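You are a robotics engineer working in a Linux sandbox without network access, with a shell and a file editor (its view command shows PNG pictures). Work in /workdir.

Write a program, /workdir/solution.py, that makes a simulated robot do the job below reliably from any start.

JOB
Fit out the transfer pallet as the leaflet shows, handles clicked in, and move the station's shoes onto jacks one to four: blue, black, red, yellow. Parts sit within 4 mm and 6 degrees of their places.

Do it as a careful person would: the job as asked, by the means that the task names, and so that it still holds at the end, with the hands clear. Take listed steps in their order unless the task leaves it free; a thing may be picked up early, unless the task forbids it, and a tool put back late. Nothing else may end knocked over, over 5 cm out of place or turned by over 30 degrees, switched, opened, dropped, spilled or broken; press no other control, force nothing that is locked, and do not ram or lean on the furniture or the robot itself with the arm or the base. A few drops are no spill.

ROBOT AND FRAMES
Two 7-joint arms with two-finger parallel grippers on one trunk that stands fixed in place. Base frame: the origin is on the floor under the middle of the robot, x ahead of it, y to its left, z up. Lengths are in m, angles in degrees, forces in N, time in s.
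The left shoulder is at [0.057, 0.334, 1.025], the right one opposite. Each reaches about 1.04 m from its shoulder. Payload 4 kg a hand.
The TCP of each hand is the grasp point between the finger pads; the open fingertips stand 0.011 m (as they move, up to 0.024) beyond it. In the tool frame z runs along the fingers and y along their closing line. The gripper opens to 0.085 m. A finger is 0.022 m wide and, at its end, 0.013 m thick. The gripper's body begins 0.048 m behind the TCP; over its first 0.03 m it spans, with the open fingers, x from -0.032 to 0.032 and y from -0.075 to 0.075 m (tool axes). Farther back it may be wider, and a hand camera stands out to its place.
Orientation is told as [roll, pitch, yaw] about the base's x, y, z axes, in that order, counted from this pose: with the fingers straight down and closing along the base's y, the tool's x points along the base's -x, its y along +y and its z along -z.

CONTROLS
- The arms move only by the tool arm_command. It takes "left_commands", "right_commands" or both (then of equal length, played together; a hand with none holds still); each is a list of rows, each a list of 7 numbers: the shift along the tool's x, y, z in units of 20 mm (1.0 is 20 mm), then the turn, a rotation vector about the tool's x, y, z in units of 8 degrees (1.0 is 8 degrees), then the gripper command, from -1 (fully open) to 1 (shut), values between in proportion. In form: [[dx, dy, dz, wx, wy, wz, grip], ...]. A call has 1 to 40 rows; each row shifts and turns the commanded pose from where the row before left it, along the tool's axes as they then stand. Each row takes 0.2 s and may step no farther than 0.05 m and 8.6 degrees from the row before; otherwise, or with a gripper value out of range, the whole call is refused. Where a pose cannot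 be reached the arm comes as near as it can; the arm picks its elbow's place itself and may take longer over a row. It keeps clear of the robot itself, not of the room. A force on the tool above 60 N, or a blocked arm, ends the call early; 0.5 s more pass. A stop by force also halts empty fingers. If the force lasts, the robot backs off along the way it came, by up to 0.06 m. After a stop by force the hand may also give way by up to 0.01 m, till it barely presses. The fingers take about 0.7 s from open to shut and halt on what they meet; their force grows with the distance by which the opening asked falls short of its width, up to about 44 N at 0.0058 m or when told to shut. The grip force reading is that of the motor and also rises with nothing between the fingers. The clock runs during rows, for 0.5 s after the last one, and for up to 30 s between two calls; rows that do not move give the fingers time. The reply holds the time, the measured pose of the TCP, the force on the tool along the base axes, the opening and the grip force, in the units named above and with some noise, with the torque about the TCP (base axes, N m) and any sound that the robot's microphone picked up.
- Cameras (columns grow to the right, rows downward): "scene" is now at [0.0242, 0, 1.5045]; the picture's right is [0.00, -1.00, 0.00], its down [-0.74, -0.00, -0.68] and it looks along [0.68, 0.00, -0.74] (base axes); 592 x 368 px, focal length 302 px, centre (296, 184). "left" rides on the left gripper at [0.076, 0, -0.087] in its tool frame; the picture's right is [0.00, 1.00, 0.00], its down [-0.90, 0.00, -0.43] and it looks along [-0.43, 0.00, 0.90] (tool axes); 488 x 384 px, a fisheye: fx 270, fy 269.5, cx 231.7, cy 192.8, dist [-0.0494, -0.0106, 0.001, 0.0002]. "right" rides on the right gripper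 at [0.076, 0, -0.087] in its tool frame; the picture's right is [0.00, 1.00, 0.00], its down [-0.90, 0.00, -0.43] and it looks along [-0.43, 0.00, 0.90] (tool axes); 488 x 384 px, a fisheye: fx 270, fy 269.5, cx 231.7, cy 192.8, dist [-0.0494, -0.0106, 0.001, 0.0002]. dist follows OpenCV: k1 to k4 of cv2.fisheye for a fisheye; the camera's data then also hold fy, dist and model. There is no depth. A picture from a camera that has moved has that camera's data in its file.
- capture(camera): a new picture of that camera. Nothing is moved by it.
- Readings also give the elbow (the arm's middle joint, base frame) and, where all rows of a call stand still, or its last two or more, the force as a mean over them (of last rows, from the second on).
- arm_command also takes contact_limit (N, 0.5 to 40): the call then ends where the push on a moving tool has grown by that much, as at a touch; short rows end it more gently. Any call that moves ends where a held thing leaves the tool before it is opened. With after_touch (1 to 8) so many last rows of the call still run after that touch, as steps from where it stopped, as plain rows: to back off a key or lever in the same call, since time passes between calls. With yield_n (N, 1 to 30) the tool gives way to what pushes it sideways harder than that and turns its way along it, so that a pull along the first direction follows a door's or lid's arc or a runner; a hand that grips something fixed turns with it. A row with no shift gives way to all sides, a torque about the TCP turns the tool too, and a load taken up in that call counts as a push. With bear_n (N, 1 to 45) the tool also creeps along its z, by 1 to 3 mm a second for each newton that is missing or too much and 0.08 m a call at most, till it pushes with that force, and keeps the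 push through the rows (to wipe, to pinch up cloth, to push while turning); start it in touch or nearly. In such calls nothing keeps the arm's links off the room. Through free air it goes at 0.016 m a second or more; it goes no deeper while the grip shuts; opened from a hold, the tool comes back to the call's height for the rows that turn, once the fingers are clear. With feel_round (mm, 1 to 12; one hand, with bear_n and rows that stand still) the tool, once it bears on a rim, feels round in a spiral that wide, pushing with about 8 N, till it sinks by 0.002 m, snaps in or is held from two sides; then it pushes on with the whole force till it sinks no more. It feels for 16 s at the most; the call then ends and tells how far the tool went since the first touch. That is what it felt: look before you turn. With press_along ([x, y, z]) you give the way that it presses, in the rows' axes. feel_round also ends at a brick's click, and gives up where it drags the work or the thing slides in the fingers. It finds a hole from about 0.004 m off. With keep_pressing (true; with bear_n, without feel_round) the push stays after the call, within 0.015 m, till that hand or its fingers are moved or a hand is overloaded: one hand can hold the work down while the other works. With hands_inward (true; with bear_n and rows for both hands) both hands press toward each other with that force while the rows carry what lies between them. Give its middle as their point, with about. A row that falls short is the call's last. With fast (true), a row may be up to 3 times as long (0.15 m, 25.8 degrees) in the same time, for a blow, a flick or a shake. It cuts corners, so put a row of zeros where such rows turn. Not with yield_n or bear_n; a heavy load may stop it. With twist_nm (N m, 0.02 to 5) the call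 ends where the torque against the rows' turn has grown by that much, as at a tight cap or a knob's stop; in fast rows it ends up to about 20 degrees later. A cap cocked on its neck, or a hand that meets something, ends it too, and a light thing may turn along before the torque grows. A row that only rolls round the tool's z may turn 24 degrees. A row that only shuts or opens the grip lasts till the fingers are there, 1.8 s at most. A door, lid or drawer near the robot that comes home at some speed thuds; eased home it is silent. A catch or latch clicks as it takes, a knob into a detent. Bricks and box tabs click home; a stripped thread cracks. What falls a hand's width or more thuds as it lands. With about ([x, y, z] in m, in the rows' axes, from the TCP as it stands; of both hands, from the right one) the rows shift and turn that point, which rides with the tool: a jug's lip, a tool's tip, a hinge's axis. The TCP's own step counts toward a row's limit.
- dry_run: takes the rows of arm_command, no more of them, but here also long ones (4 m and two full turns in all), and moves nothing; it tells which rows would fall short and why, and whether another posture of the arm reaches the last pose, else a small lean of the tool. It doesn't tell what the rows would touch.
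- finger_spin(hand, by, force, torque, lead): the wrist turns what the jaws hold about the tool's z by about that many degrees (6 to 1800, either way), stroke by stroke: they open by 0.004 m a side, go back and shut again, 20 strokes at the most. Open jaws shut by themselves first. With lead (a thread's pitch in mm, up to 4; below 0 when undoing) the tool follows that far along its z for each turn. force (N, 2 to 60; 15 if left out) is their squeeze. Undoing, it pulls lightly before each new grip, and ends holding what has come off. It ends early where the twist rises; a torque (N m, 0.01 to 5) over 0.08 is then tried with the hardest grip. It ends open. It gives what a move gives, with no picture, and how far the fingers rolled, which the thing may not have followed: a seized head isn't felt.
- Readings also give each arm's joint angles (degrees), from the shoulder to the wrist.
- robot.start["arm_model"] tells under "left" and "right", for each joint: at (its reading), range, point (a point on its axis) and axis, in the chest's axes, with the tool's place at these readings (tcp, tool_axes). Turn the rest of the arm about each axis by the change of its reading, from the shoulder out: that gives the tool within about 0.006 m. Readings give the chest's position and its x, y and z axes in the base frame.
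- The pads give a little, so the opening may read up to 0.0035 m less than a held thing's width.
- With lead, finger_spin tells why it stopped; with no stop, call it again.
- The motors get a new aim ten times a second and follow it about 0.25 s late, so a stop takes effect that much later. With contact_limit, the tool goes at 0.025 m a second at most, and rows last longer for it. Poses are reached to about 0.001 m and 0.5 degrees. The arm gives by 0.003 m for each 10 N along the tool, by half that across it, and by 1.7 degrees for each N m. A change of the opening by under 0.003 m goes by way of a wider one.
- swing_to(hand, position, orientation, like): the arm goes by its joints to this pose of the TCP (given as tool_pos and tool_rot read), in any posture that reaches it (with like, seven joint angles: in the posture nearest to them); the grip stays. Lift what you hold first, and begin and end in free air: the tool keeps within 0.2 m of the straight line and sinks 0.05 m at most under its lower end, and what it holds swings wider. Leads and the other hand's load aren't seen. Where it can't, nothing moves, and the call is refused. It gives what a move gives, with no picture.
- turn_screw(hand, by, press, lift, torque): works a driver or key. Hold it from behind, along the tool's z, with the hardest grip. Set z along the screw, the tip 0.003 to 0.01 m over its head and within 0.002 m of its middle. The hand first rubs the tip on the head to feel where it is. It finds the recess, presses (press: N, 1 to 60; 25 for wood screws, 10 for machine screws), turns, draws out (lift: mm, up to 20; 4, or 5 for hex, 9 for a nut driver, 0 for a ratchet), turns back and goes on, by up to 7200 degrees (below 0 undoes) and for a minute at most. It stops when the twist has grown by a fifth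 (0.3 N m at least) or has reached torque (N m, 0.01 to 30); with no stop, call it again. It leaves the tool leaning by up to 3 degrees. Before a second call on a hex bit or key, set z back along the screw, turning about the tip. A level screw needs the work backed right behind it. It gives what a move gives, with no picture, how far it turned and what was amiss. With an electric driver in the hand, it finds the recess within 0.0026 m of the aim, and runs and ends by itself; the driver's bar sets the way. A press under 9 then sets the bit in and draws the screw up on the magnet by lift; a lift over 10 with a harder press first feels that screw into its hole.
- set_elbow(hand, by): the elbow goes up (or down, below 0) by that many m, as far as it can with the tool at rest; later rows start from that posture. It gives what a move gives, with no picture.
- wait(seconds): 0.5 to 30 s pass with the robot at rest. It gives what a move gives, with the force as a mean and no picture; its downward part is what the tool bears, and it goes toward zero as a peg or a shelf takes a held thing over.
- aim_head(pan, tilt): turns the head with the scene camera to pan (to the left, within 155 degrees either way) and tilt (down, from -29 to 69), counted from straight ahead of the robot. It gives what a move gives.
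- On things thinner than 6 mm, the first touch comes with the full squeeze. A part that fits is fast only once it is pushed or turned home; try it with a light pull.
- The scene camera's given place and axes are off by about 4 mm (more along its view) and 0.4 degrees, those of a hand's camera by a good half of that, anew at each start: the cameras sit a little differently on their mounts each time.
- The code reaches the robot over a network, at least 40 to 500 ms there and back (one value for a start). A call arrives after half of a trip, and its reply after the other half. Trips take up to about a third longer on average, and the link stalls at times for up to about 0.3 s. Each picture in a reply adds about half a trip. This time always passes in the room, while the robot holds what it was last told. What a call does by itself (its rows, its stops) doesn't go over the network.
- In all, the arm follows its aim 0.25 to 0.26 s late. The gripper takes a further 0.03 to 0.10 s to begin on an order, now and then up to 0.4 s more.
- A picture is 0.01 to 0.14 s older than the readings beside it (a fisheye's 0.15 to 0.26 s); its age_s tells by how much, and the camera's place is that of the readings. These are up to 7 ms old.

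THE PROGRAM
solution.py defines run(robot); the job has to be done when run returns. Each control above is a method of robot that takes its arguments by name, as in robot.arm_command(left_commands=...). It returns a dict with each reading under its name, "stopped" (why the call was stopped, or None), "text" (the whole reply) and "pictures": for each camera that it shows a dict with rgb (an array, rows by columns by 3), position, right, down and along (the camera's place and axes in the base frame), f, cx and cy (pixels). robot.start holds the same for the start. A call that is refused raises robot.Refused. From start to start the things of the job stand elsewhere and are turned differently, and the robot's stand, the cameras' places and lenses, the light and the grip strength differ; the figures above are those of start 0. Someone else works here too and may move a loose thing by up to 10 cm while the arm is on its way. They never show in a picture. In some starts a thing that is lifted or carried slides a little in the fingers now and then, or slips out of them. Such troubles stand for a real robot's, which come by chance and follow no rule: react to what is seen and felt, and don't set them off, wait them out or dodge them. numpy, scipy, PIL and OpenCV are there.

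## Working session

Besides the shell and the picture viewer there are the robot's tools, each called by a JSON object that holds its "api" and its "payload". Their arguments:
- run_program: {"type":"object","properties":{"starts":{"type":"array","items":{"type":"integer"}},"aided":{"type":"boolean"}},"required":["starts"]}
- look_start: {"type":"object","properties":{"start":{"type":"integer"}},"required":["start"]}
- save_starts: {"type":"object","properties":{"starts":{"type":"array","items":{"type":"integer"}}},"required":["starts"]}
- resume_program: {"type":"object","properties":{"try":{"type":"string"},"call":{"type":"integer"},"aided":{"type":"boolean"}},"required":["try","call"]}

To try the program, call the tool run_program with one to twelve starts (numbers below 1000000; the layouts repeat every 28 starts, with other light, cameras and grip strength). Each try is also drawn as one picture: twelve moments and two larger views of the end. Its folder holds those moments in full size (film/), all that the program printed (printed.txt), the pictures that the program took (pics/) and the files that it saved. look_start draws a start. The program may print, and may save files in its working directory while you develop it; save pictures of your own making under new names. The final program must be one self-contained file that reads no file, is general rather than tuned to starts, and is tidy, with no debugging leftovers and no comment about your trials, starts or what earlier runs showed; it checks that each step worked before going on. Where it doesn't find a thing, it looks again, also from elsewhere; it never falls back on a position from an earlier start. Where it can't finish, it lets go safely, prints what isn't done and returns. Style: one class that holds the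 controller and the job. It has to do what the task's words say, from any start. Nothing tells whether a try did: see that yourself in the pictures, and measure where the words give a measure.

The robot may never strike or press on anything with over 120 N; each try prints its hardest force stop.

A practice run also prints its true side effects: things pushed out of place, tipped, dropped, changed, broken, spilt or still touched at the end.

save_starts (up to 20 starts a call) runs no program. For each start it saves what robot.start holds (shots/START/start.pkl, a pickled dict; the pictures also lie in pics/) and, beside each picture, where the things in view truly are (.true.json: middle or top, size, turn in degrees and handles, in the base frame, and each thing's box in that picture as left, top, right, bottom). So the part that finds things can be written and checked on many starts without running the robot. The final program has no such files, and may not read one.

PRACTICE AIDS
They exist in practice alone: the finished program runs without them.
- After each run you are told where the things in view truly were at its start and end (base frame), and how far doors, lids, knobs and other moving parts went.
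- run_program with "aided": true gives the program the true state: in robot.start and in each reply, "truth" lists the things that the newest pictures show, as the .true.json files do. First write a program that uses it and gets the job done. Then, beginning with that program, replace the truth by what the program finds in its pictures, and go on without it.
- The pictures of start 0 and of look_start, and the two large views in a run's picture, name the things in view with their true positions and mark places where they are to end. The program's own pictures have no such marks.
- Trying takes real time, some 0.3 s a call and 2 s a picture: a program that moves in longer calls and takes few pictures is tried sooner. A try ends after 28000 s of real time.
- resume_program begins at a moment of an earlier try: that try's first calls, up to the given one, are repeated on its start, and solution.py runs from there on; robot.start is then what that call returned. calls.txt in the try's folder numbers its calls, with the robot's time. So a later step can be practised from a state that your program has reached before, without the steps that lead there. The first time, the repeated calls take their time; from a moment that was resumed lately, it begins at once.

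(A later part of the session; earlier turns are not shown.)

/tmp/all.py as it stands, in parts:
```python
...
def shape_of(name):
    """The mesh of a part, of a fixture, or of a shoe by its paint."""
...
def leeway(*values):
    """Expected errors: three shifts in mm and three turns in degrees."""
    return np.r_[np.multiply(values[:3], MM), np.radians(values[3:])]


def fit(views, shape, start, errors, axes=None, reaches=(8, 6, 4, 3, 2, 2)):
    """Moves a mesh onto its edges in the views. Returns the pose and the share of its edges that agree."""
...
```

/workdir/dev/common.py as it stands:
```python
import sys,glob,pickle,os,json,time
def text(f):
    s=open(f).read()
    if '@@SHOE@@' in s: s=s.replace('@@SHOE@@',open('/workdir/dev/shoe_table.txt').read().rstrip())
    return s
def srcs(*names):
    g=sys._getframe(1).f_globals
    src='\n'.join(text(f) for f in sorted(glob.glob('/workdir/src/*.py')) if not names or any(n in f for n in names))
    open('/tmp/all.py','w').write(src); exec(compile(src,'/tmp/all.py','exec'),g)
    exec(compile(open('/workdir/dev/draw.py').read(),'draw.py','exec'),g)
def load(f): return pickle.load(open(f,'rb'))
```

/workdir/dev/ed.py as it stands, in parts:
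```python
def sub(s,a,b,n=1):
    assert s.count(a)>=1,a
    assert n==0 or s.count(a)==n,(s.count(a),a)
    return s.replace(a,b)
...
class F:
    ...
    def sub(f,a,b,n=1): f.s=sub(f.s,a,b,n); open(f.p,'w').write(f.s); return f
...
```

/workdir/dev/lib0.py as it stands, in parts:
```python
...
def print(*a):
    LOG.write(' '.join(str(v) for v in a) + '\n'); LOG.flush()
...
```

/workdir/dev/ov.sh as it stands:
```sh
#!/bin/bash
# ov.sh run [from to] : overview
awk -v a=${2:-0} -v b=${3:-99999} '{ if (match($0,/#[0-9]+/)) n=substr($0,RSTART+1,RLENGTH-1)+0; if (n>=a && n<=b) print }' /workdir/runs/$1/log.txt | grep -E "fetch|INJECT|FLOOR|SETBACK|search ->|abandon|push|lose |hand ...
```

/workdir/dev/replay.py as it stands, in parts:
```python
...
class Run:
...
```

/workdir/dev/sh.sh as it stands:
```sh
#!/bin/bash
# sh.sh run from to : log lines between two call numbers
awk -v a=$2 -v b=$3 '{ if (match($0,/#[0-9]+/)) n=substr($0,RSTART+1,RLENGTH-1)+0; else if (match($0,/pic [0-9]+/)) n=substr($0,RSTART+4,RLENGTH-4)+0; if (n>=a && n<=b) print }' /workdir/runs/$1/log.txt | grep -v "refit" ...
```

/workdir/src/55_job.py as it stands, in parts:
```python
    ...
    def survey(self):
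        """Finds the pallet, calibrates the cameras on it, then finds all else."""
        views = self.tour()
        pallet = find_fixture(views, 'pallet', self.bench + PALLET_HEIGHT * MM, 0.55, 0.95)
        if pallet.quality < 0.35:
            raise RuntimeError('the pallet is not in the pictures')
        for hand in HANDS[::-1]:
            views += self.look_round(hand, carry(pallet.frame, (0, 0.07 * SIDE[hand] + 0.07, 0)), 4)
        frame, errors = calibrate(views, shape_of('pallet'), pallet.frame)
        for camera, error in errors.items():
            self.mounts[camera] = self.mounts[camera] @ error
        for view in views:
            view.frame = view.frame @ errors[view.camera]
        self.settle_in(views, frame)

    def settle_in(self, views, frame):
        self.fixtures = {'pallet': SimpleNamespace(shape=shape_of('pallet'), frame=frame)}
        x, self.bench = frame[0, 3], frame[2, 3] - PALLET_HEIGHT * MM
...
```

```bash
cd /workdir/dev; cp -r ../src src_022; python3 - <<'E'
from ed import *
f=F('55')
f.sub("""        if pallet.quality < 0.35:
""","""        if pallet.quality < 0.15:
""")
f.sub("""        for camera, error in errors.items():
            self.mounts[camera] = self.mounts[camera] @ error
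        for view in views:
            view.frame = view.frame @ errors[view.camera]
""","""        for view in views:
            view.frame = view.frame @ errors[view.camera]
        if fit(views, shape_of('pallet'), frame, leeway(*[0.1] * 6), reaches=(2,))[1] < 0.45:
            raise RuntimeError('what looked like the pallet does not fit its shape')
        self.mounts = {camera: mount @ errors[camera] for camera, mount in self.mounts.items()}
""")
E
cat ed.py; diff src_022/55_job.py ../src/55_job.py; ./ov.sh 022_start158
```

```text
def sub(s,a,b,n=1):
    assert s.count(a)>=1,a
    assert n==0 or s.count(a)==n,(s.count(a),a)
    return s.replace(a,b)
def between(s,a,b,new):
    i=s.index(a); k=s.index(b,i) if b else len(s)
    return s[:i]+new+s[k:]
class F:
    def __init__(f,name):
        import glob; f.p=glob.glob('/workdir/src/%s*'%name)[0] if name[0].isdigit() else '/workdir/dev/'+name; f.s=open(f.p).read()
    def sub(f,a,b,n=1): f.s=sub(f.s,a,b,n); open(f.p,'w').write(f.s); return f
    def between(f,a,b,new): f.s=between(f.s,a,b,new); open(f.p,'w').write(f.s); return f
184c184
<         if pallet.quality < 0.35:
---
>         if pallet.quality < 0.15:
189,190d188
<         for camera, error in errors.items():
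<             self.mounts[camera] = self.mounts[camera] @ error
192a191,193
>         if fit(views, shape_of('pallet'), frame, leeway(*[0.1] * 6), reaches=(2,))[1] < 0.45:
>             raise RuntimeError('what looked like the pallet does not fit its shape')
>         self.mounts = {camera: mount @ errors[camera] for camera, mount in self.mounts.items()}
#54 fetch handle [592 -381 744][90 0 0] c0.5 right at [-5 0 36] w 14 o 40 tilt 15 az -90 s0.4
#70 set_down c0.0 pallet [760 -442 750][180 0 0] tilt 12 az 1 s0.0
#83 press handle
#89 press -> True (17s)
#89 fetch handle [592 -255 744][-90 0 0] c5.7 right at [9 0 41] w 14 o 40 tilt 45 az 90 s0.1
#104 set_down c4.3 pallet [760 -48 750][180 0 0] tilt 45 az -0 s1.1
#115 press handle
#121 press -> True (13s)
#121 fetch post [593 231 744][-180 0 0] c1.3 right at [-5 0 38] w 35 o 52 tilt 30 az 0 s0.3
#136 set_down c0.3 pallet [818 -201 750][180 0 0] tilt 30 az -1 s0.1
#144 fetch post [593 160 744] c0.8 right at [3 0 37] w 35 o 52 tilt 15 az -0 s0.2
#159 set_down c0.2 pallet [818 -289 750] tilt 15 az -0 s0.1
#167 fetch post [593 90 744] c5.2 right at [0 0 37] w 35 o 60 tilt 0 az 44 s0.3
#182 set_down c4.8 None [640 -200 740][90 0 0] tilt 0 az -47 s0.2
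#190 fetch post [640 -200 740][90 0 0] c0.7 right at [3 0 37] w 35 o 60 tilt 15 az 90 s0.4
#205 set_down c0.4 pallet [817 -378 751] tilt 15 az -2 s0.1
#213 fetch post [705 416 740][-127 0 0] c6.0 left at [0 0 29] w 35 o 60 tilt 0 az 33 s0.1
#229 set_down c6.0 None [620 420 740][90 0 0] tilt 0 az 60 s0.4
#230 lose post [693 418 821][-147 0 0]
SETBACK the post has left the left hand
#245 search -> | [716 435 752][-143 -62 0] (66s)
#245 fetch post [716 435 752][-143 -62 0] c7.9 left at [-16 0 38] w 35 o 60 tilt 2 az -137 s0.9
#260 set_down c7.1 None [620 420 740][90 0 0] tilt 60 az -90 s1.0
#268 fetch post [620 420 740][90 0 0] c2.4 left at [2 0 49] w 35 o 60 tilt 45 az -90 s0.1
#283 set_down c1.2 pallet [817 -113 751][-180 0 0] tilt 45 az 0 s0.7
#284 INJECT [770 -2 898][-132 -31 33]
#285 lose post [770 -2 898][-132 -31 33]
SETBACK the post has left the left hand
#301 search -> | [840 -45 792][-28 -1 -135] (47s)
#301 fetch post [840 -45 792][-28 -1 -135] c85.6 right at [0 0 5] w 18 o 44 tilt 45 az 61 s0.0
#301 push post [-20 35 0] c4.9 at [865 -67 787] right tilt 25 az 30 s0.9
#307 lose post [826 -21 792][-28 -1 -135]
#322 search -> | [835 -27 796][-32 1 -143] (36s)
#322 fetch post [835 -27 796][-32 1 -143] c85.2 right at [0 -1 11] w 28 o 52 tilt 37 az 59 s0.4
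#322 push post [68 18 0] c4.7 at [806 -19 793] right tilt 35 az 30 s0.6
#328 lose post [882 -15 796][-32 1 -143]
#343 search -> | [892 -24 795][3 -1 -142] (33s)
#343 fetch post [892 -24 795][3 -1 -142] c10.2 right at [-1 0 15] w 18 o 32 tilt 47 az 49 s0.2
#358 hand_over c7.8 at [2 0 45] w 35 o 61
#386 set_down c2.2 pallet [817 -114 750] tilt 45 az -0 s0.4
#394 fetch rest [557 24 744][8 0 0] c0.6 right at [0 -5 67] w 12 o 40 tilt 15 az -82 s0.1
#410 set_down c0.4 pallet [701 -113 750][-180 0 0] tilt 14 az 89 s0.4
#418 fetch rest [643 -34 740][8 0 0] c0.5 right at [0 0 66] w 12 o 40 tilt 0 az 29 s0.2
#432 set_down c0.3 pallet [702 -201 750] tilt 0 az 89 s0.3
#440 fetch rest [550 -151 740][-27 0 0] c0.3 right at [0 -5 67] w 12 o 40 tilt 15 az -117 s0.0
#454 set_down c0.3 pallet [702 -290 750] tilt 15 az -88 s0.2
#463 fetch rest [618 -519 740][34 0 0] c0.3 right at [0 5 67] w 12 o 40 tilt 15 az 124 s0.0
#477 set_down c0.3 pallet [702 -377 750] tilt 15 az 90 s0.2
#486 fetch blue [818 228 785] c3.1 left at [-20 -1 67] w 41 o 68 tilt 40 az 3 s0.9
#502 set_down c1.0 pallet [820 -113 798] tilt 40 az 2 s0.7
#503 INJECT [819 9 889][1 0 0]
#504 lose blue [819 9 889][1 0 0]
SETBACK the blue has left the left hand
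#520 search -> | [805 -20 766][2 -23 -28] (40s)
#520 fetch rest [701 -202 761][-2 0 0] c0.5 right at [0 0 66] w 12 o 40 tilt 0 az 176 s0.3
#535 set_down c0.3 pallet [702 -201 751] tilt 3 az 88 s0.3
#548 fetch black [817 54 785][-2 0 0] c5.7 left at [-28 -1 62] w 43 o 68 tilt 30 az 2 s0.1
#564 set_down c4.1 station [816 229 785] tilt 30 az 2 s0.1
#575 lose blue [805 -20 766][2 -23 -28]
#591 search -> | [808 -14 761][10 -18 -39] (46s)
#591 fetch yellow [818 140 785] c13.2 left at [-19 -1 68] w 41 o 68 tilt 30 az 3 s0.1
#606 set_down c11.8 station [817 53 786] tilt 30 az 3 s0.1
#623 lose yellow [818 53 786]
#623 lose blue [808 -14 761][10 -18 -39]
#638 search -> | [814 -17 763][5 -20 -33] (59s)
#638 fetch yellow [823 55 807][-1 -10 6] c7.0 left at [-26 -1 56] w 43 o 68 tilt 31 az 13 s0.1
#654 set_down c6.0 station [818 141 786] tilt 19 az 2 s0.0
#665 fetch yellow [817 140 786] c12.3 left at [-28 -1 62] w 43 o 68 tilt 30 az 3 s0.1
#680 set_down c11.4 station [817 52 786] tilt 30 az 3 s0.1
#693 set_down c11.5 station [818 54 786] tilt 26 az 0 s0.0
#704 lose yellow [816 53 785]
#719 search -> | [817 53 797][1 -5 -9] (36s)
#719 fetch yellow [817 53 797][1 -5 -9] c7.0 left at [-26 -1 56] w 43 o 68 tilt 26 az -16 s0.0
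#734 set_down c6.1 station [816 141 785] tilt 20 az -0 s0.0
#745 fetch yellow [817 140 786] c12.3 left at [-28 -1 62] w 43 o 68 tilt 30 az 3 s0.1
#760 set_down c11.4 station [817 52 786] tilt 30 az 4 s0.1
#771 lose yellow [818 52 786]
#786 search -> | [804 55 802][19 -13 -83] (38s)
#786 fetch yellow [804 55 802][19 -13 -83] c92.1 left at [-134 12 68] w 30 o 48 tilt 49 az 26 s0.4
#786 push yellow [-39 10 0] c5.3 at [842 81 809] left tilt 25 az -30 s0.3
#792 lose yellow [777 62 802][19 -13 -83]
#807 search -> | [773 60 795][18 -2 -96] (30s)
#807 fetch yellow [773 60 795][18 -2 -96] c16.1 right at [-91 11 67] w 39 o 64 tilt 33 az 8 s0.2
#823 set_down c11.5 None [688 -562 750][0 5 -78] tilt 27 az 20 s0.6
SETBACK the yellow has slid in the fingers
#838 hand_over c11.9 at [-19 -1 68] w 41 o 67
#866 set_down c6.2 station [818 140 786] tilt 19 az 4 s0.1
#867 INJECT [737 19 860][13 8 -37]
#868 lose yellow [737 19 860][13 8 -37]
SETBACK the yellow has left the left hand
#883 search -> | [679 40 772][2 -17 53] (38s)
#883 press handle
#890 press -> True (30s)
#890 fetch blue [835 -3 767][21 -23 -35] c13.6 left at [-31 -1 62] w 42 o 68 tilt 27 az -70 s0.3
#919 hand_over c16.1 at [-87 2 64] w 66 o 85
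#946 set_down c1.3 pallet [818 -114 800] tilt 30 az 1 s0.8
SETBACK the blue does not go into its place
#977 set_down c1.3 pallet [818 -114 800] tilt 25 az -7 s0.8
#989 lose yellow [679 40 772][2 -17 53]
#1003 search -> | [682 39 760][0 -1 67] (23s)
#1003 press handle
#1010 press -> True (12s)
#1010 fetch black [815 226 786][-2 2 -1] c5.2 left at [-28 -1 62] w 43 o 68 tilt 28 az -0 s0.0
#1025 set_down c4.4 station [818 52 786] tilt 30 az 4 s0.1
#1026 INJECT [818 185 826][-1 1 0]
#1027 lose black [818 185 826][-1 1 0]
SETBACK the black has left the left hand
#1042 search -> | [787 197 781][8 -37 1] (24s)
#1042 fetch black [787 197 781][8 -37 1] c8.4 right at [-91 2 70] w 66 o 85 tilt 57 az 9 s1.3
#1055 lose black [786 198 813][9 -37 0]
SETBACK the black has left the right hand
#1070 search -> | [791 200 780][8 -36 0] (27s)
#1070 fetch black [791 200 780][8 -36 0] c8.7 right at [-7 -1 68] w 42 o 68 tilt 56 az 10 s0.8
#1086 set_down c0.9 pallet [819 -202 798][1 0 0] tilt 19 az 3 s0.1
#1087 INJECT [811 -60 913][3 -13 1]
#1088 lose black [811 -60 913][3 -13 1]
SETBACK the black has left the right hand
#1103 search -> | [831 -34 849][-34 -7 180] (33s)
#1103 press handle
#1109 press -> False (12s)
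#1109 press handle
#1114 press -> True (5s)
#1114 fetch blue [817 -116 801][3 -1 9] c10.0 right at [-25 0 56] w 44 o 68 tilt 34 az 31 s0.2
#1129 set_down c9.4 station [818 52 786] tilt 30 az 14 s0.1
#1140 fetch rest [702 -113 750][-179 0 -6] c1.4 right at [-5 0 75] w 30 o 56 tilt 17 az 22 s0.0
#1155 set_down c1.1 pallet [702 -114 750][180 0 0] tilt 15 az 0 s0.0
#1167 fetch blue [817 53 786] c1.0 right at [-25 -1 56] w 43 o 68 tilt 30 az 4 s0.3
#1182 set_down c0.1 pallet [818 -114 799] tilt 30 az 2 s0.0
#1192 fetch black [831 -34 849][-34 -7 180] c7.2 left at [-13 0 17] w 23 o 48 tilt 37 az -34 s0.1
VERDICT han 1/0/0 han 1/0/0 pos 0/0/0 pos 1/0/0 pos 0/0/0 pos 0/0/0 res 1/0/0 res 0/0/0 res 1/0/0 res 1/0/0 blu 1/1/0 bl
END calls 1209 2685 real 3831 cpu 665
```

```bash
cd /workdir/dev; ./sh.sh 022_start158 591 640 170; ./sh.sh 022_start158 680 720 170; ./sh.sh 022_start158 760 772 170
```

```text
#591 search -> | [808 -14 761][10 -18 -39] (46s)
#591 t1318 fetch yellow [818 140 785][0 0 0] cost 13.2 left at [-19 -1 68] z [0.5 0 -0.9] y [0.1 -1 0] w 41 o 68 tilt 30 az 3 str 0.1
track yellow pic 595 m0.80 l0.89 c0.8 base [0.7 -0.1 0][0 0 0.2] T[0.9 -0.7 -0.4] y180 t0
follow yellow pic 599 m0.64 l0.63 c0.5 pads [0 0 0][0 0 0.1] 
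follow yellow pic 603 m0.54 l0.54 c0.5 pads [0 -0.5 0][0 0 0.4] 
#603 attach -> grip force 35.9 width 43.1 bar 0.43 (5s)
follow yellow pic 606 m0.56 l0.52 c0.5 pads [0.2 -0.2 0.3][0.3 0.4 -0.1] 
#606 sight_load -> [0.7 0.2 -0.6][0.2 0 -0.4] T[0.9 0.3 1] y180 t1 (4s)
#606 t1358 deliver yellow
#606 t1358 set_down cost 11.8 station [817 53 786][0 0 0] tilt 30 az 3 str 0.1
follow yellow pic 609 m0.56 l0.54 c0.5 pads [0.4 -0.4 0.6][0.7 1 -0.1] 
#609 sight_load -> [0.7 0.2 -0.6][0.2 0 -0.4] T[1.1 -0.6 1.4] y180 t1 (4s)
#610 left n32 STOP [787.6 51.6 902.9] F[-0.8 0.3 -3] w43.1 3
#611 the left tool went since the first touch: [-0.0034, -0.0025, -0.0014]
#615 left n9 STOP [784.3 48.3 888] F[-0.8 1.1 0.3] w43.1 6
#617 left n12 STOP [783 47.9 887.7] F[-0.9 1 0.7] w43.1 10
#619 insert -> True [-3.5 -2.7 2.8][0.3 -0.4 0] (45s)
#623 t1402 lose yellow [818 53 786][0 0 0]
#623 t1402 lose blue [808 -14 761][10 -18 -39]
#623 t1402 search blue
#638 search -> | [814 -17 763][5 -20 -33] (59s)
#638 t1431 fetch yellow [823 55 807][-1 -10 6] cost 7.0 left at [-26 -1 56] z [0.3 0 -0.9] y [0.1 -1 0] w 43 o 68 tilt 31 az 13 str 0.1
follow yellow pic 680 m0.53 l0.50 c0.5 pads [0 -0.1 0][0.2 0.3 -0.1] 
#680 sight_load -> [1.3 -0.1 -0.6][0.3 -0.1 -0.6] T[1.8 0.1 2] y-180 t0 (5s)
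#680 t1538 deliver yellow
#680 t1538 set_down cost 11.4 station [817 52 786][0 0 0] tilt 30 az 3 str 0.1
follow yellow pic 683 m0.53 l0.51 c0.5 pads [0.9 0.3 1][0.4 2.7 -0.9] 
#683 sight_load -> [1.6 0.2 0.8][1.1 2.7 -1.2] T[1.5 -0.6 3.2] y-180 t3 (4s)
follow yellow pic 686 m0.52 l0.50 c0.5 pads [0.3 0 0.3][0.3 0.8 -0.3] 
#686 sight_load -> [1.6 0.2 0.8][1.1 2.7 -1.2] T[0.5 -1 2.5] y180 t2 (5s)
#687 left n31 STOP [776.7 48.6 895.4] F[-0.3 0.7 -0.8] w43.2 3
#688 the left tool went since the first touch: [-0.0016, -0.0007, -0.0089] / stopped in row 1 (left hand): it sank and bears again, or is held from two sides; the command
#688 left n1 STOP [775.7 49.2 886.8] F[-0.7 -0.9 -0.5] w43.2 
follow yellow pic 690 m0.54 l0.51 c0.5 pads [0.6 0.2 0.8][0.3 1.7 -0.4] 
#690 sight_load -> [1.8 0.4 1.8][1.6 4.3 -1.4] T[1.1 0.2 1.9] y-179 t1 (4s)
#690 insert -> False [-0.5 -1.4 20.4][-0.1 -1.1 1.3] (19s)
follow yellow pic 693 m0.52 l0.50 c0.5 pads [-0.1 -0.1 -0.2][0.1 -0.3 0] 
#693 sight_load -> [1.8 0.4 1.8][1.6 4.3 -1.4] T[1.3 -0.2 2.5] y-179 t1 (5s)
#693 t1558 deliver yellow
#693 t1558 set_down cost 11.5 station [818 54 786][0 0 0] tilt 26 az 0 str 0.0
follow yellow pic 696 m0.53 l0.50 c0.5 pads [-0.1 -0.1 -0.1][0.1 -0.2 0] 
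#696 sight_load -> [1.8 0.4 1.8][1.6 4.3 -1.4] T[0.1 -1.1 2.1] y180 t1 (4s)
#697 left n32 STOP [778.4 53 903.2] F[0.4 1.7 -0.8] w43.2 3
#698 the left tool went since the first touch: [0.0004, 0.0025, -0.021] / stopped in row 1 (left hand): it sank and bears again, or is held from two sides; the commanded 
#698 left n1 STOP [780.6 56.1 882] F[-0.6 1.1 -2] w43.2 
#700 insert -> True [3.7 0.8 -3.1][-2.9 -0.2 0] (17s)
#704 t1576 lose yellow [816 53 785][0 0 0]
#704 t1576 search yellow
#719 search -> | [817 53 797][1 -5 -9] (36s)
#719 t1601 fetch yellow [817 53 797][1 -5 -9] cost 7.0 left at [-26 -1 56] z [0.3 0 -0.9] y [0.1 -1 0] w 43 o 68 tilt 26 az -16 str 0.0
follow yellow pic 760 m0.56 l0.50 c0.5 pads [0.3 0 0.4][0.1 0.6 -0.2] 
#760 sight_load -> [-1.1 -0.3 1.2][-0.4 0 0.7] T[0.5 0.3 0.4] y-180 t1 
#760 t1684 deliver yellow
#760 t1684 set_down cost 11.4 station [817 52 786][0 0 0] tilt 30 az 4 str 0.1
follow yellow pic 763 m0.55 l0.49 c0.5 pads [0.5 0.1 0.7][0.2 1.3 -0.4] 
#763 sight_load -> [-1 -0.2 2][-0.1 1.4 0.4] T[0.8 -1 0] y-179 t1 (4s)
#764 left n31 STOP [778.4 52.1 905] F[0.1 1.5 -2.1] w43.1 3
#765 the left tool went since the first touch: [-0.0001, 0.0009, -0.0184] / stopped in row 1 (left hand): it sank and bears again, or is held from two sides; the commande
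#765 left n1 STOP [778.7 53.1 888.1] F[-0.1 0.4 -0.9] w43.1 
#767 insert -> True [1.2 5.9 1.1][1.2 -1.1 0] (15s)
#771 t1702 lose yellow [818 52 786][0 0 0]
#771 t1702 search yellow
```

```bash
cd /workdir/dev; cat replay.py | head -60; python3 - <<'E'
from replay import *
r=Run('022_start158'); print([n for n in r.looks if 500<n<800])
E
```

```text
import sys; sys.path.insert(0,'/workdir/dev')
from common import *
srcs()
from PIL import Image
def loadall(f):
    out=[]
    with open(f,'rb') as h:
        while True:
            try: out.append(pickle.load(h))
            except EOFError: return out
def ypr(f): return Rotation.from_matrix(f[:3,:3]).as_euler('ZYX',degrees=True)
def delta(a,b,axes=None):
    R=np.eye(3) if axes is None else axes[:3,:3]
    return np.r_[(b-a)[:3,3]@R*1000,np.degrees(spin_of(b[:3,:3]@a[:3,:3].T))@R]
class Run:
    def __init__(s,d):
        s.d=d if os.path.exists(d) else sorted(glob.glob('/workdir/runs/%s*'%d))[0]; L=loadall(s.d+'/looks.pkl'); s.looks={l[0]:l for l in L}
        byplace={}
        for f in sorted(glob.glob(s.d+'/pics/*.png'),key=lambda f:int(os.path.basename(f).split('_')[0])):
            byplace.setdefault(os.path.basename(f).split('_')[1][:-4],[]).append(int(os.path.basename(f).split('_')[0]))
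        s.pics,off={},2
        for n,l in s.looks.items() if byplace else ():
            k=min(byplace[l[2]],key=lambda k:abs(k-n-off)+1000*(k==0)) if s.pics or n<100 else [k for k in byplace[l[2]] if k][0]
            off=k-n; s.pics[n]='%s/pics/%03d_%s.png'%(s.d,k,l[2])
        s.tracks={t[0]:t for t in loadall(s.d+'/tracks.pkl')}
    def view(s,n,things=None):
        _,p,cam,frame,gain,aim,width,elbows,T,truth,bench=s.looks[n]
        v=develop(dict(p,rgb=np.array(Image.open(s.pics[n]).convert('RGB'))),gain); v.camera,v.frame,v.hands,v.number,v.truth,v.aim,v.width,v.picture=cam,frame,[],n,truth,aim,width,p
        for h,tool in aim.items():
            e=np.array(elbows[h]); v.hands+=[(hand_shape(round(width[h]/MM)),tool),limb(shoulder(h),e),limb(e,backed(tool,WRIST)[:3,3])]
        v.things=[SimpleNamespace(name=a,shape=shape_of(a),frame=f) for a,f in (T if things is None else things)]; v.bench=bench
        return expect(v,v.things)
    def track(s,n):
        _,name,start,errors,axes,result,T=s.tracks[n]; return s.view(n,T),shape_of(name),start,errors,axes,result
    def state(s,n):
        import zlib; return pickle.loads(zlib.decompress(open(s.d+'/state%04d.z'%n,'rb').read()))
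def hand_outline(v,im,k):
    h=v.camera
    for f,half in zip(*hand_blocks(round(v.width[h]/MM))):
        if f[2,3]<-0.06: continue
        P=project(v,carry(v.aim[h]@f,np.array(list(product((-1,1),repeat=3)))*half))
        for a in range(8):
            for b in (1,2,4):
                if a&b: cv2.line(im,tuple(((P[a]+.5)*k-.5).astype(int)),tuple(((P[a-b]+.5)*k-.5).astype(int)),(255,80,80),1)
if __name__=='__main__':
    r=Run(sys.argv[1]); ims=[]
    for n in sys.argv[2:]:
        n=int(n)
        if n in r.tracks:
            v,shape,start,errors,axes,result=r.track(n); im=draw(v,shape,result,k=1.36,full=True)
        else:
            v=r.view(n); im=None
            for t in v.things: im=draw(v,t.shape,t.frame,k=1.36,full=True,im=im)
        cv2.putText(im,str(n),(10,25),0,0.8,(255,255,0),2); ims.append(im)
    save(sheet(ims))
[502, 509, 512, 515, 518, 520, 524, 528, 532, 535, 538, 548, 553, 557, 561, 564, 567, 575, 580, 583, 586, 589, 591, 595, 599, 603, 606, 609, 623, 627, 630, 633, 636, 638, 643, 647, 651, 654, 657, 665, 669, 673, 677, 680, 683, 686, 690, 693, 696, 704, 708, 711, 714, 717, 719, 723, 727, 731, 734, 737, 745, 749, 753, 757, 760, 763, 771, 775, 778, 781, 784, 786, 796, 799]
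```

```bash
cd /workdir/dev; python3 replay.py 022_start158 623 627 704 771
```

```text
(no output)
```

View /workdir/view/a.png

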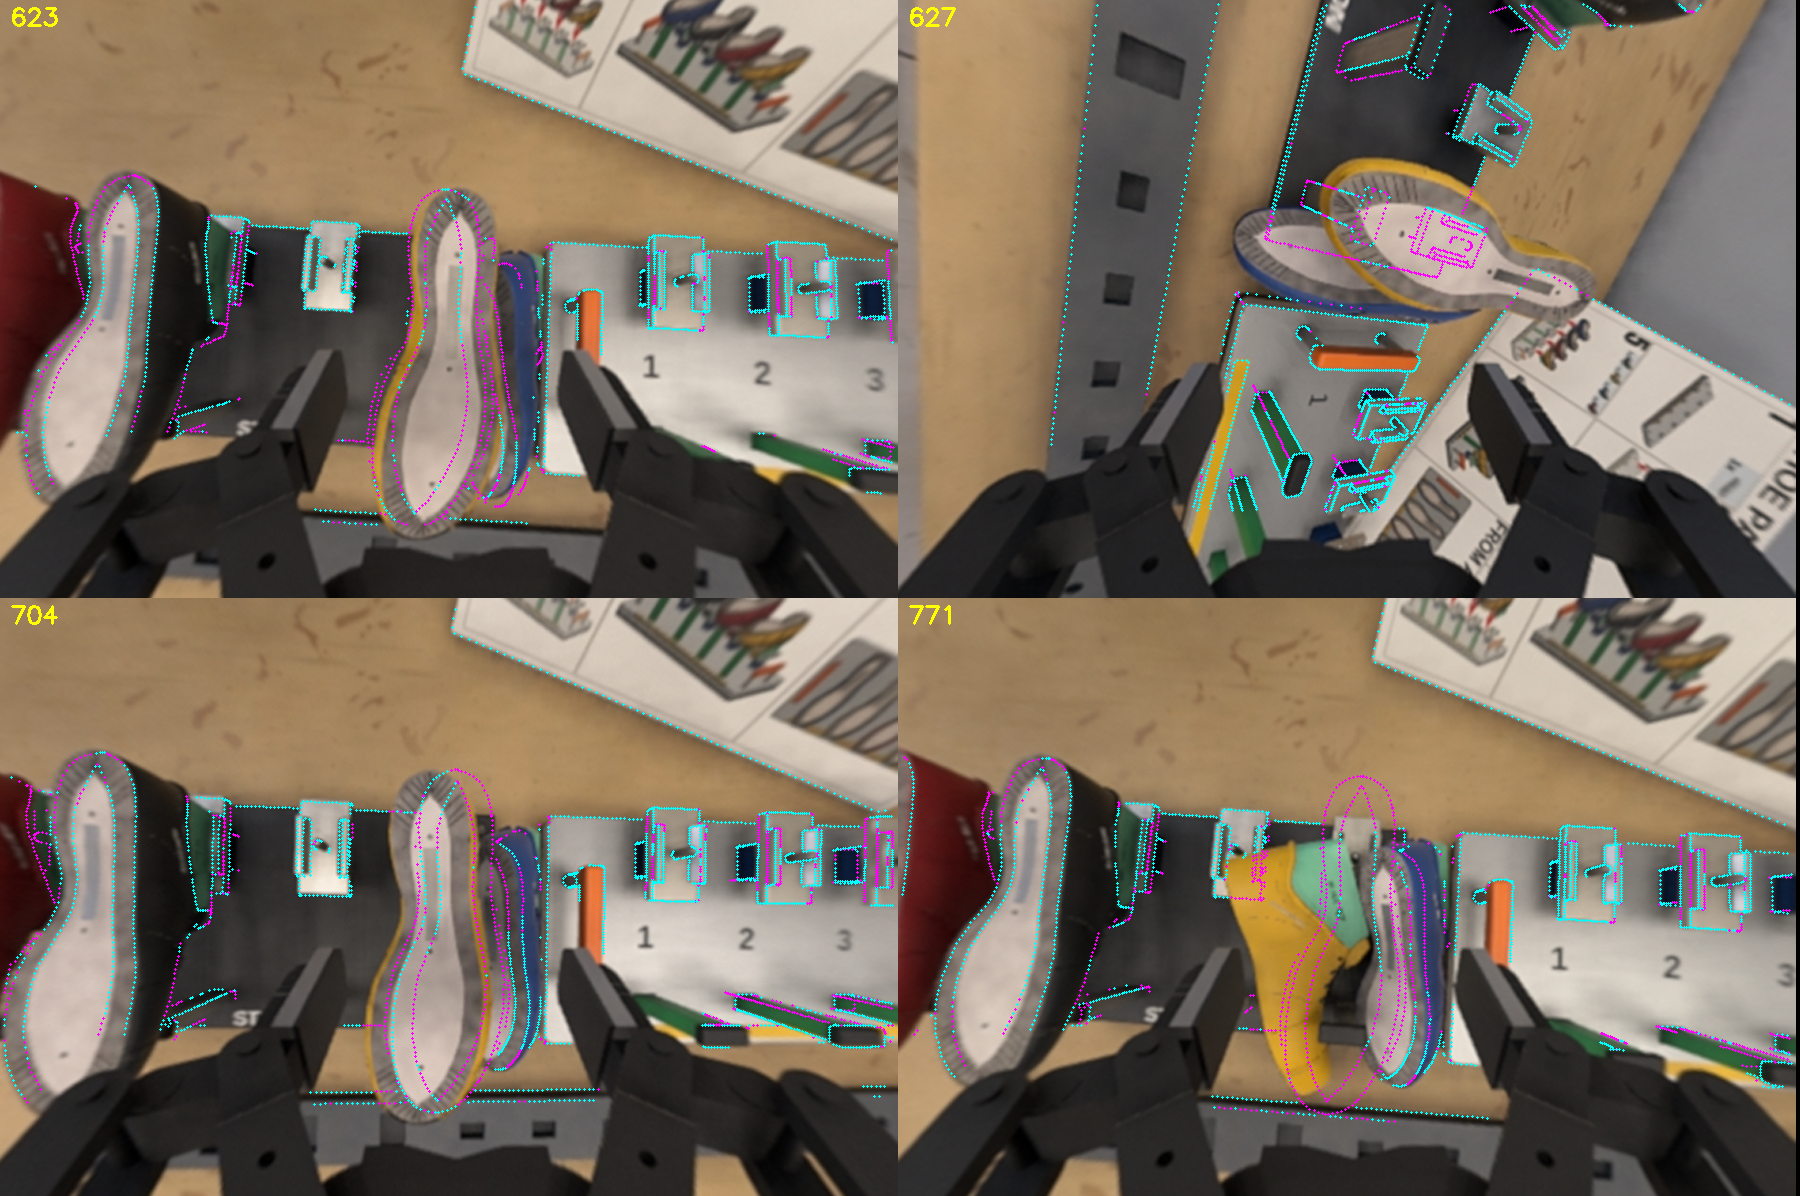

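```bash
cd /workdir/dev; cat t39.py; ./ov.sh 022_start164 | grep -v "set_down c[0-3]\.\|press"
```

```text
import re,glob,sys
for f in sorted(glob.glob('/workdir/runs/01[3-9]*/log.txt')+glob.glob('/workdir/runs/02*/log.txt')):
    L=open(f).read().split('\n'); out=None
    for l in L:
        m=re.search(r'fetch (\w+) (\[.*?\])(\[.*?\]) cost \S+ (\w+) at (\[.*?\]) z (\[.*?\]) y (\[.*?\]) w (\d+)',l)
        if m:
            if out: print(out)
            out=None
            if m[1] in('blue','black','red','yellow') and m[3]=='[0 0 0]': out='%s %s %s %s y%s w%s'%(f.split('/')[-2].replace('_start','/'),m[1][:3],m[4][0],m[5],m[7],m[8])
        if out:
            m=re.search(r'grip force (\S+) width (\S+)',l)
            if m: out+=' F%s/%s'%(m[1],m[2])
            m=re.search(r'sight_load.* y(-?\d+) t(\d+)',l)
            if m: out+=' t%s'%m[2]
            m=re.search(r'insert -> (\w)',l)
            if m: out+=' I'+m[1]
            if 'hand_over' in l and 'cost' in l: out+=' HO'
            if 'has left' in l: out+=' LEFT'; print(out); out=None
    if out: print(out)
#56 fetch handle [593 -330 744][90 0 0] c0.5 right at [5 0 36] w 14 o 40 tilt 15 az 90 s0.5
#82 fetch handle [571 -202 748][-91 3 -24] c6.4 left at [-9 0 41] w 14 o 40 tilt 47 az -115 s1.0
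#98 set_down c4.1 pallet [760 2 750] tilt 45 az -1 s0.9
#114 lose handle [759 1 750]
#130 search -> | [761 59 758][180 0 -74] (35s)
#130 fetch black [818 103 784] c4.8 left at [-26 -1 56] w 43 o 68 tilt 20 az 4 s0.1
#158 fetch handle [761 59 758][180 0 -74] c13.9 left at [-19 3 54] w 15 o 40 tilt 21 az -46 s0.2
#173 hand_over c11.8 at [40 2 22] w 10 o 36
#209 fetch post [559 468 740][68 0 0] c2.4 left at [1 0 44] w 35 o 60 tilt 30 az 68 s0.6
#226 lose post [594 392 800][59 2 0]
SETBACK the post has left the left hand
#241 search -> | [567 458 740][-113 0 0] (60s)
#241 fetch post [567 458 740][-113 0 0] c2.3 left at [-2 0 44] w 35 o 60 tilt 30 az 67 s0.6
#265 fetch post [541 222 740][58 0 0] c0.7 right at [5 0 30] w 35 o 60 tilt 15 az 58 s0.0
#290 fetch post [593 141 744] c0.4 right at [5 0 30] w 35 o 60 tilt 15 az 0 s0.1
#313 fetch post [543 60 740][-81 0 0] c0.6 right at [-3 0 37] w 35 o 60 tilt 15 az 99 s0.2
#337 fetch rest [546 -34 741][-79 1 -1] c0.4 right at [0 5 67] w 12 o 40 tilt 14 az 14 s0.0
#360 fetch rest [527 -197 740][96 0 0] c0.3 right at [0 0 66] w 12 o 40 tilt 0 az 168 s0.0
#382 fetch rest [634 -244 740][65 0 0] c0.3 right at [0 0 66] w 12 o 40 tilt 0 az -0 s0.0
#405 fetch rest [552 -288 740][-51 0 0] c0.3 right at [0 -5 67] w 12 o 40 tilt 15 az -141 s0.0
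#428 fetch blue [814 270 784][-3 2 -2] c1.8 left at [-28 -1 62] w 43 o 68 tilt 28 az -4 s0.1
#445 INJECT [819 206 889][-1 0 -1]
SETBACK the blue has slid in the fingers
#450 lose blue [799 -62 847][-9 3 -1]
SETBACK the blue has left the left hand
#466 search -> | [774 -39 802][-25 -42 26] (48s)
#472 fetch blue [774 -39 802][-25 -42 26] c13.7 left at [-90 2 63] w 66 o 85 tilt 57 az 6 s1.3
#501 hand_over c17.2 at [-13 0 56] w 43 o 69
#529 set_down c7.4 station [817 103 785] tilt 29 az 17 s1.0
#547 fetch rest [702 -61 752][0 -5 7] c2.4 right at [0 5 67] w 12 o 40 tilt 23 az 77 s0.3
#578 fetch blue [817 104 786] c1.5 right at [-25 0 56] w 44 o 68 tilt 31 az 16 s0.5
#603 fetch black [817 367 785] c5.5 left at [-25 -1 56] w 43 o 68 tilt 30 az 3 s0.2
#619 set_down c4.9 station [817 104 786] tilt 30 az 3 s0.1
#630 fetch black [817 104 785] c1.6 right at [-25 0 56] w 44 o 68 tilt 31 az 16 s0.5
#657 fetch red [844 435 765][-8 -31 1] c12.6 left at [-36 -2 48] w 43 o 68 tilt 11 az -9 s0.2
#673 hand_over c11.7 at [-87 2 64] w 66 o 85
SETBACK the red has slid in the fingers
#716 hand_over c10.7 at [-13 0 56] w 43 o 69
#744 set_down c4.8 station [817 104 785] tilt 31 az 14 s0.1
SETBACK the red has slid in the fingers
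#748 INJECT [722 19 905][-49 8 -2]
#749 lose red [722 19 905][-49 8 -2]
SETBACK the red has left the left hand
#764 search -> | [872 19 827][-9 4 -164] (54s)
#764 fetch black [812 -144 796][-4 -1 -5] c5.1 right at [-17 -1 62] w 43 o 52 tilt 21 az 6 s0.0
SETBACK the black has slid in the fingers
#802 hand_over c16.2 at [-30 0 23] w 27 o 53
#843 hand_over c17.2 at [-27 1 47] w 43 o 69
SETBACK the black has slid in the fingers
#889 hand_over c18.1 at [-94 3 76] w 64 o 85
#929 hand_over c13.2 at [-31 -2 68] w 43 o 69
#957 set_down c5.7 pallet [817 -151 800] tilt 20 az 3 s0.0
#972 fetch red [872 19 827][-9 4 -164] c90.3 right at [-21 1 14] w 26 o 36 tilt 43 az -11 s0.6
#972 push red [35 20 0] c3.2 at [799 28 814] left tilt 25 az -30 s0.0
#979 lose red [896 33 827][-9 4 -164]
#994 search -> | [887 9 826][-19 5 -166] (24s)
#994 fetch black [814 -148 797][-3 2 3] c0.9 right at [-28 -1 62] w 43 o 68 tilt 28 az 6 s0.0
SETBACK the black has slid in the fingers
#1033 INJECT [712 2 910][48 -2 12]
#1034 lose black [712 2 910][48 -2 12]
SETBACK the black has left the right hand
#1038 FLOOR shoe
#1049 search -> black|  (52s)
#1049 fetch rest [703 -238 751][180 6 0] c1.4 right at [0 5 67] w 12 o 40 tilt 16 az -71 s0.2
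#1073 fetch red [887 9 826][-19 5 -166] c88.7 right at [-41 -1 18] w 27 o 52 tilt 45 az -5 s0.4
#1073 push red [39 10 0] c2.7 at [816 31 814] left tilt 25 az -30 s0.1
#1080 lose red [915 16 826][-19 5 -166]
#1095 search -> black| [903 10 825][-25 6 -176] (59s)
#1095 fetch red [903 10 825][-25 6 -176] c9.1 left at [-12 0 16] w 25 o 40 tilt 44 az -21 s0.6
#1110 hand_over c4.0 at [-25 -1 56] w 43 o 69
#1120 hand_over c5.0 at [-25 -1 56] w 43 o 69
#1158 fetch yellow [817 191 784][2 0 0] c3.6 right at [-16 -1 63] w 42 o 68 tilt 41 az 13 s1.0
VERDICT han 2/0/0 han 1/0/0 pos 1/2/0 pos 1/0/0 pos 1/0/0 pos 1/0/0 res 2/0/1 res 1/0/0 res 0/0/1 res 0/0/0 blu 3/2/0 bl
END calls 1198 2344 real 3673 cpu 585
```

```bash
cd /workdir/dev; ./ov.sh 022_start165 | grep -v "set_down c[0-3]\.\|press"
```

```text
#54 fetch handle [592 -380 744][90 0 0] c0.5 right at [-5 0 36] w 14 o 40 tilt 15 az -90 s0.4
#80 fetch handle [592 -256 744][-90 0 0] c6.5 right at [9 0 41] w 14 o 40 tilt 45 az 90 s0.1
#94 set_down c4.9 pallet [759 -47 750][180 0 0] tilt 45 az -1 s1.1
#95 INJECT [668 -184 840][-16 -54 30]
#96 lose handle [668 -184 840][-16 -54 30]
SETBACK the handle has left the right hand
#100 FLOOR handle
#111 search -> handle|  (35s)
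#111 fetch post [542 261 740][-78 0 0] c0.8 right at [-9 0 31] w 35 o 60 tilt 30 az 102 s0.3
#135 fetch post [592 161 744] c0.8 right at [3 0 37] w 35 o 52 tilt 15 az -0 s0.2
#159 fetch post [593 91 744] c0.5 right at [3 0 37] w 35 o 60 tilt 15 az 0 s0.1
#183 fetch post [629 439 740] c5.1 left at [-5 0 30] w 35 o 60 tilt 15 az 180 s0.0
#199 set_down c5.0 None [620 420 740][90 0 0] tilt 15 az -90 s0.2
#207 fetch post [620 420 740][90 0 0] c1.8 left at [-7 0 40] w 35 o 60 tilt 45 az -90 s0.7
#231 fetch rest [535 92 740][-175 0 0] c0.5 right at [0 -5 67] w 12 o 40 tilt 15 az 95 s0.2
#256 fetch rest [522 35 740][107 0 0] c0.3 right at [0 0 66] w 12 o 40 tilt 0 az 46 s0.0
#278 fetch rest [629 -100 740][-35 0 0] c0.5 right at [0 0 74] w 12 o 40 tilt 0 az 69 s0.0
#300 fetch rest [636 -247 740][69 0 0] c0.3 right at [0 5 67] w 12 o 40 tilt 15 az 159 s0.0
#323 fetch blue [814 234 784][0 1 3] c3.2 left at [-20 -1 67] w 41 o 68 tilt 39 az 7 s0.7
#340 INJECT [817 58 889]
SETBACK the blue has slid in the fingers
#357 hand_over c14.3 at [-31 0 20] w 27 o 53
#367 hand_over c14.0 at [-31 0 20] w 27 o 53
#408 hand_over c13.0 at [-38 -2 59] w 43 o 69
#436 hand_over c8.1 at [-83 2 57] w 66 o 85
#477 fetch black [818 53 784] c1.2 right at [-25 0 56] w 44 o 68 tilt 31 az 15 s0.1
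#493 INJECT [816 30 872][5 0 0]
#494 lose black [816 30 872][5 0 0]
SETBACK the black has left the right hand
#509 search -> handle| [767 -17 778][-51 -18 70] (37s)
#509 fetch black [767 -17 778][-51 -18 70] c89.3 left at [-45 -4 65] w 49 o 76 tilt 43 az 19 s0.7
#509 push black [-35 -20 0] c7.0 at [740 -12 801] left tilt 25 az -60 s0.1
#516 lose black [743 -31 778][-51 -18 70]
#531 search -> handle| [766 -20 779][-52 -19 69] (46s)
#531 fetch black [766 -20 779][-52 -19 69] c89.3 left at [-45 -4 65] w 49 o 76 tilt 43 az 16 s0.2
#531 push black [-39 -10 0] c9.7 at [801 -30 786] left tilt 25 az -60 s1.0
#537 lose black [739 -27 779][-52 -19 69]
#552 search -> handle| [743 -37 777][-69 -19 69] (34s)
#552 fetch black [743 -37 777][-69 -19 69] c87.4 right at [-4 -4 56] w 51 o 76 tilt 58 az -26 s0.4
#552 push black [0 100 0] c7.1 at [675 -102 793] left tilt 35 az 0 s0.2
#558 lose black [743 33 777][-69 -19 69]
#573 search -> handle| [728 -45 778][-84 -17 75] (31s)
#573 fetch black [728 -45 778][-84 -17 75] c87.4 left at [-46 -4 65] w 49 o 60 tilt 42 az 23 s0.0
#601 hand_over c18.1 at [-4 0 16] w 27 o 53
#631 hand_over c8.8 at [-28 -1 62] w 43 o 69
#659 set_down c4.4 station [816 53 783] tilt 29 az 3 s0.1
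#669 fetch black [817 54 785] c1.2 right at [-25 0 56] w 44 o 68 tilt 31 az 15 s0.1
#695 fetch red [817 316 784] c5.3 left at [-25 0 56] w 44 o 68 tilt 31 az 15 s0.1
#710 set_down c4.4 station [817 54 785] tilt 31 az 13 s0.1
#720 fetch red [817 53 785] c1.2 right at [-25 0 56] w 44 o 68 tilt 31 az 15 s0.1
#746 fetch yellow [818 140 784] c2.8 right at [-16 -1 63] w 42 o 68 tilt 41 az 12 s0.3
VERDICT han 394/0/0! han 1/0/0 pos 0/1/1 pos 0/0/0 pos 0/0/0 pos 0/0/0 res 4/0/6! res 1/0/0 res 0/0/0 res 0/1/1 blu 3/2/
END calls 787 1606 real 2650 cpu 415
```

```bash
cd /workdir/dev; ./sh.sh 022_start164 764 960 150 | grep -v "follow\|track\|deliver" | cut -c1-140; ./sh.sh 022_start164 994 1034 150 | grep -v "deliver"
```

```text
#764 search -> | [872 19 827][-9 4 -164] (54s)
#764 t1427 fetch black [812 -144 796][-4 -1 -5] cost 5.1 right at [-17 -1 62] z [0.3 0.1 -0.9] y [0.1 -1 -0.1] w 43 o 52 tilt 21 az 6 str 0.
#777 attach -> grip force 23.2 width 43.2 bar 0.52 (5s)
#780 sight_load -> [-0.4 0.3 -0.2][1.2 0.4 0.4] T[1.4 0 2.8] y177 t7 (3s)
#780 t1472 set_down cost 3.0 pallet [817 -151 800][0 0 0] tilt 20 az 19 str 0.0
#783 sight_load -> [-0.4 0.3 -0.2][1.2 0.4 0.4] T[1.1 -0.3 3.7] y-179 t1 (3s)
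#784 right n31 STOP [793.4 -151.3 903.8] F[-0.1 -0.2 -1] w43.2 3
#785 the right tool went since the first touch: [0.0009, -0.0054, 0.0005]
#787 sight_load -> [2.8 -0.1 10.4][1.7 11.2 0.5] T[1.5 0.5 3.5] y180 t11 UNSURE (4s)
#787 insert -> False [14.1 -0.7 23.7][1.6 -10.6 -0.3] (47s)
#790 sight_load -> [5.9 -0.2 16][2.1 18 0.2] T[1.4 -0.3 3.7] y179 t16 UNSURE (4s)
SETBACK the black has slid in the fingers
#790 t1500 inspect black
#802 measure_load -> True [22.2 -0.2 41.9][0.6 44.3 -0.1] T[-0.7 0.7 0.9] y-138 t52 bar 0.55 (21s)
#802 t1520 hand_over cost 16.2 at [-30 0 23] z [-0.9 0 0.5] y [0 -1 0] w 27 o 53
#812 measure_load -> True [22.6 0.8 43.2][1.6 42.9 -0.2] T[-0.2 -0.2 1.8] y-121 t64 bar 0.55 (18s)
#825 attach -> grip force 22.2 width 29.1 bar 0.55 
#830 sight_load -> [-0.1 -0.2 -1][-0.1 -0.1 -0.1] T[1.5 -29.8 20.9] y102 t124 UNSURE 
#830 t1573 inspect black
#843 measure_load -> True [32.6 0.2 -14][-0.6 62 -0.4] T[-0.5 -0.6 1.1] y117 t124 bar 0.52 (28s)
#843 t1594 hand_over cost 17.2 at [-27 1 47] z [0.2 0.1 -1] y [0.1 -1 -0.1] w 43 o 69
#853 measure_load -> True [32.8 -0.3 -13.6][-0.4 61.9 -0.4] T[0.2 -0.6 0.4] y168 t97 bar 0.48 (18s)
#866 attach -> grip force 22.6 width 44.1 bar 0.39 
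#871 sight_load -> [-0.3 -0.5 0.7][0.6 0.3 0.1] T[-0.2 -3.3 0.7] y168 t97 
#871 t1649 set_down cost 0.8 pallet [817 -151 800][0 0 0] tilt 12 az 37 str 0.7
#874 sight_load -> [3.3 -2 8.9][1.6 11.6 1.3] T[2 1.2 4.2] y177 t12 UNSURE 
SETBACK the black has slid in the fingers
#874 t1655 inspect black
#882 t1670 unwind left [-48.7, 73.9, -76.9, 88.0, 4.6, 40.4, -16.1]
#884 unwind -> [-15.5, 44.2, -2.1, 89.1, -71.4, 73.7, 33.4] (5s)
#889 measure_load -> True [1.9 -1.8 12.5][0 12 2.2] T[-0.1 -0.2 1.5] y-128 t27 bar 0.52 (28s)
#889 t1684 hand_over cost 18.1 at [-94 3 76] z [0.5 0 -0.9] y [0 1 0] w 64 o 85
#899 measure_load -> True [1.5 -2 10.3][-0.1 13.7 2.4] T[-0.4 0.5 2.9] y104 t8 bar 0.51 (13s)
#911 attach -> grip force 21.9 width 60.7 bar 0.55 (3s)
#916 sight_load -> [-1.2 -0.3 0.9][-0.3 -0.3 -0.2] T[8.5 -67.8 20.9] y157 t83 UNSURE 
#916 t1740 inspect black
#929 measure_load -> True [69.6 3.7 -8.8][-5.8 76.8 0.8] T[0.3 0.3 1.5] y105 t68 bar 0.49 (27s)
#929 t1760 hand_over cost 13.2 at [-31 -2 68] z [0.3 0 -0.9] y [0.1 -1 0] w 43 o 69
#939 measure_load -> True [70 4 -8.4][-6 76.9 1] T[-0.8 -0.1 1.9] y140 t65 bar 0.49 (18s)
#952 attach -> grip force 22.7 width 41.1 bar 0.55 
#957 sight_load -> [-0.1 -0.1 0.3][0.1 0 -0.2] T[0 -3.8 1.3] y140 t64 
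#957 t1810 set_down cost 5.7 pallet [817 -151 800][0 0 0] tilt 20 az 3 str 0.0
#960 sight_load -> [-0.1 -0.1 0.3][0.1 0 -0.2] T[1.9 -0.7 2.7] y-180 t1 
#994 search -> | [887 9 826][-19 5 -166] (24s)
#994 t1899 fetch black [814 -148 797][-3 2 3] cost 0.9 right at [-28 -1 62] z [0.5 0 -0.9] y [0.1 -1 0] w 43 o 68 tilt 28 az 6 str 0.0
track black pic 998 m0.86 l0.92 c0.9 base [1 -1.9 2.2][-1.5 -1.1 0.1] T[0.5 0.1 3.5] y177 t0
follow black pic 1002 m0.66 l0.58 c0.6 base [0.5 -1.2 -0.4][-1.4 -0.5 0.2] T[1 -1.1 3.1] y177 t0
follow black pic 1006 m0.53 l0.51 c0.5 pads [0 0.7 0][0 0 -0.6] 
#1006 attach -> grip force 22.4 width 42.8 bar 0.42 
follow black pic 1009 m0.56 l0.50 c0.5 pads [0.1 -0.1 -0.1][0.2 0.1 0] 
#1009 sight_load -> [0.8 -0.1 1.2][-0.4 0.2 0.7] T[2.1 0.2 3.3] y177 t0 
#1009 t1931 set_down cost 0.1 pallet [817 -150 799][1 0 0] tilt 30 az 5 str 0.0
follow black pic 1012 m0.57 l0.52 c0.5 pads [0.1 -0.1 0][0.2 0.2 -0.1] 
#1012 sight_load -> [0.8 -0.1 1.2][-0.4 0.2 0.7] T[0.8 -1.2 3.3] y-179 t1 
#1013 right n31 STOP [774.7 -154.4 899.8] F[0.3 1.3 -1.6] w42.3 3
#1014 the right tool went since the first touch: [0.002, -0.0051, -0.0013]
follow black pic 1016 m0.62 l0.58 c0.6 pads [4.5 0.4 3.8][0.2 9.8 -1.3] 
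#1016 sight_load -> [2.8 0.3 6.8][0.6 9.9 -0.3] T[1 -0.7 3.6] y-177 t11 UNSURE (3s)
#1016 insert -> False [14 -1.1 23.7][1.3 -10.2 2.5] (26s)
follow black pic 1019 m0.62 l0.58 c0.6 pads [0.1 -0.4 0.1][0.6 0.2 -0.1] 
#1019 sight_load -> [2.8 0.3 6.8][0.6 9.9 -0.3] T[1.6 -0.9 4.7] y-177 t11 UNSURE 
SETBACK the black has slid in the fingers
#1019 t1958 inspect black
track black pic 1023+1026+1029+1031 m0.68 l0.84 c2.5 pads [0.7 -0.6 4.6][0.7 0.8 -1.2] 
track black pic 1023+1026+1029+1031 m0.68 l0.84 c2.5 pads [0.7 -0.6 4.6][0.7 0.8 -1.2] 
#1031 measure_load -> True [1.1 -0.3 11.1][1.8 10.7 -0.9] T[0.3 1.3 0.2] y-113 t17 bar 0.55 (30s)
#1031 t1980 set_down cost 0.7 pallet [817 -150 799][1 0 0] tilt 19 az -1 str 0.0
#1033 INJECT [712 2 910][48 -2 12]
#1034 heard: thud, thud
#1034 t1990 lose black [712 2 910][48 -2 12]
SETBACK the black has left the right hand
#1034 t1990 search black
```

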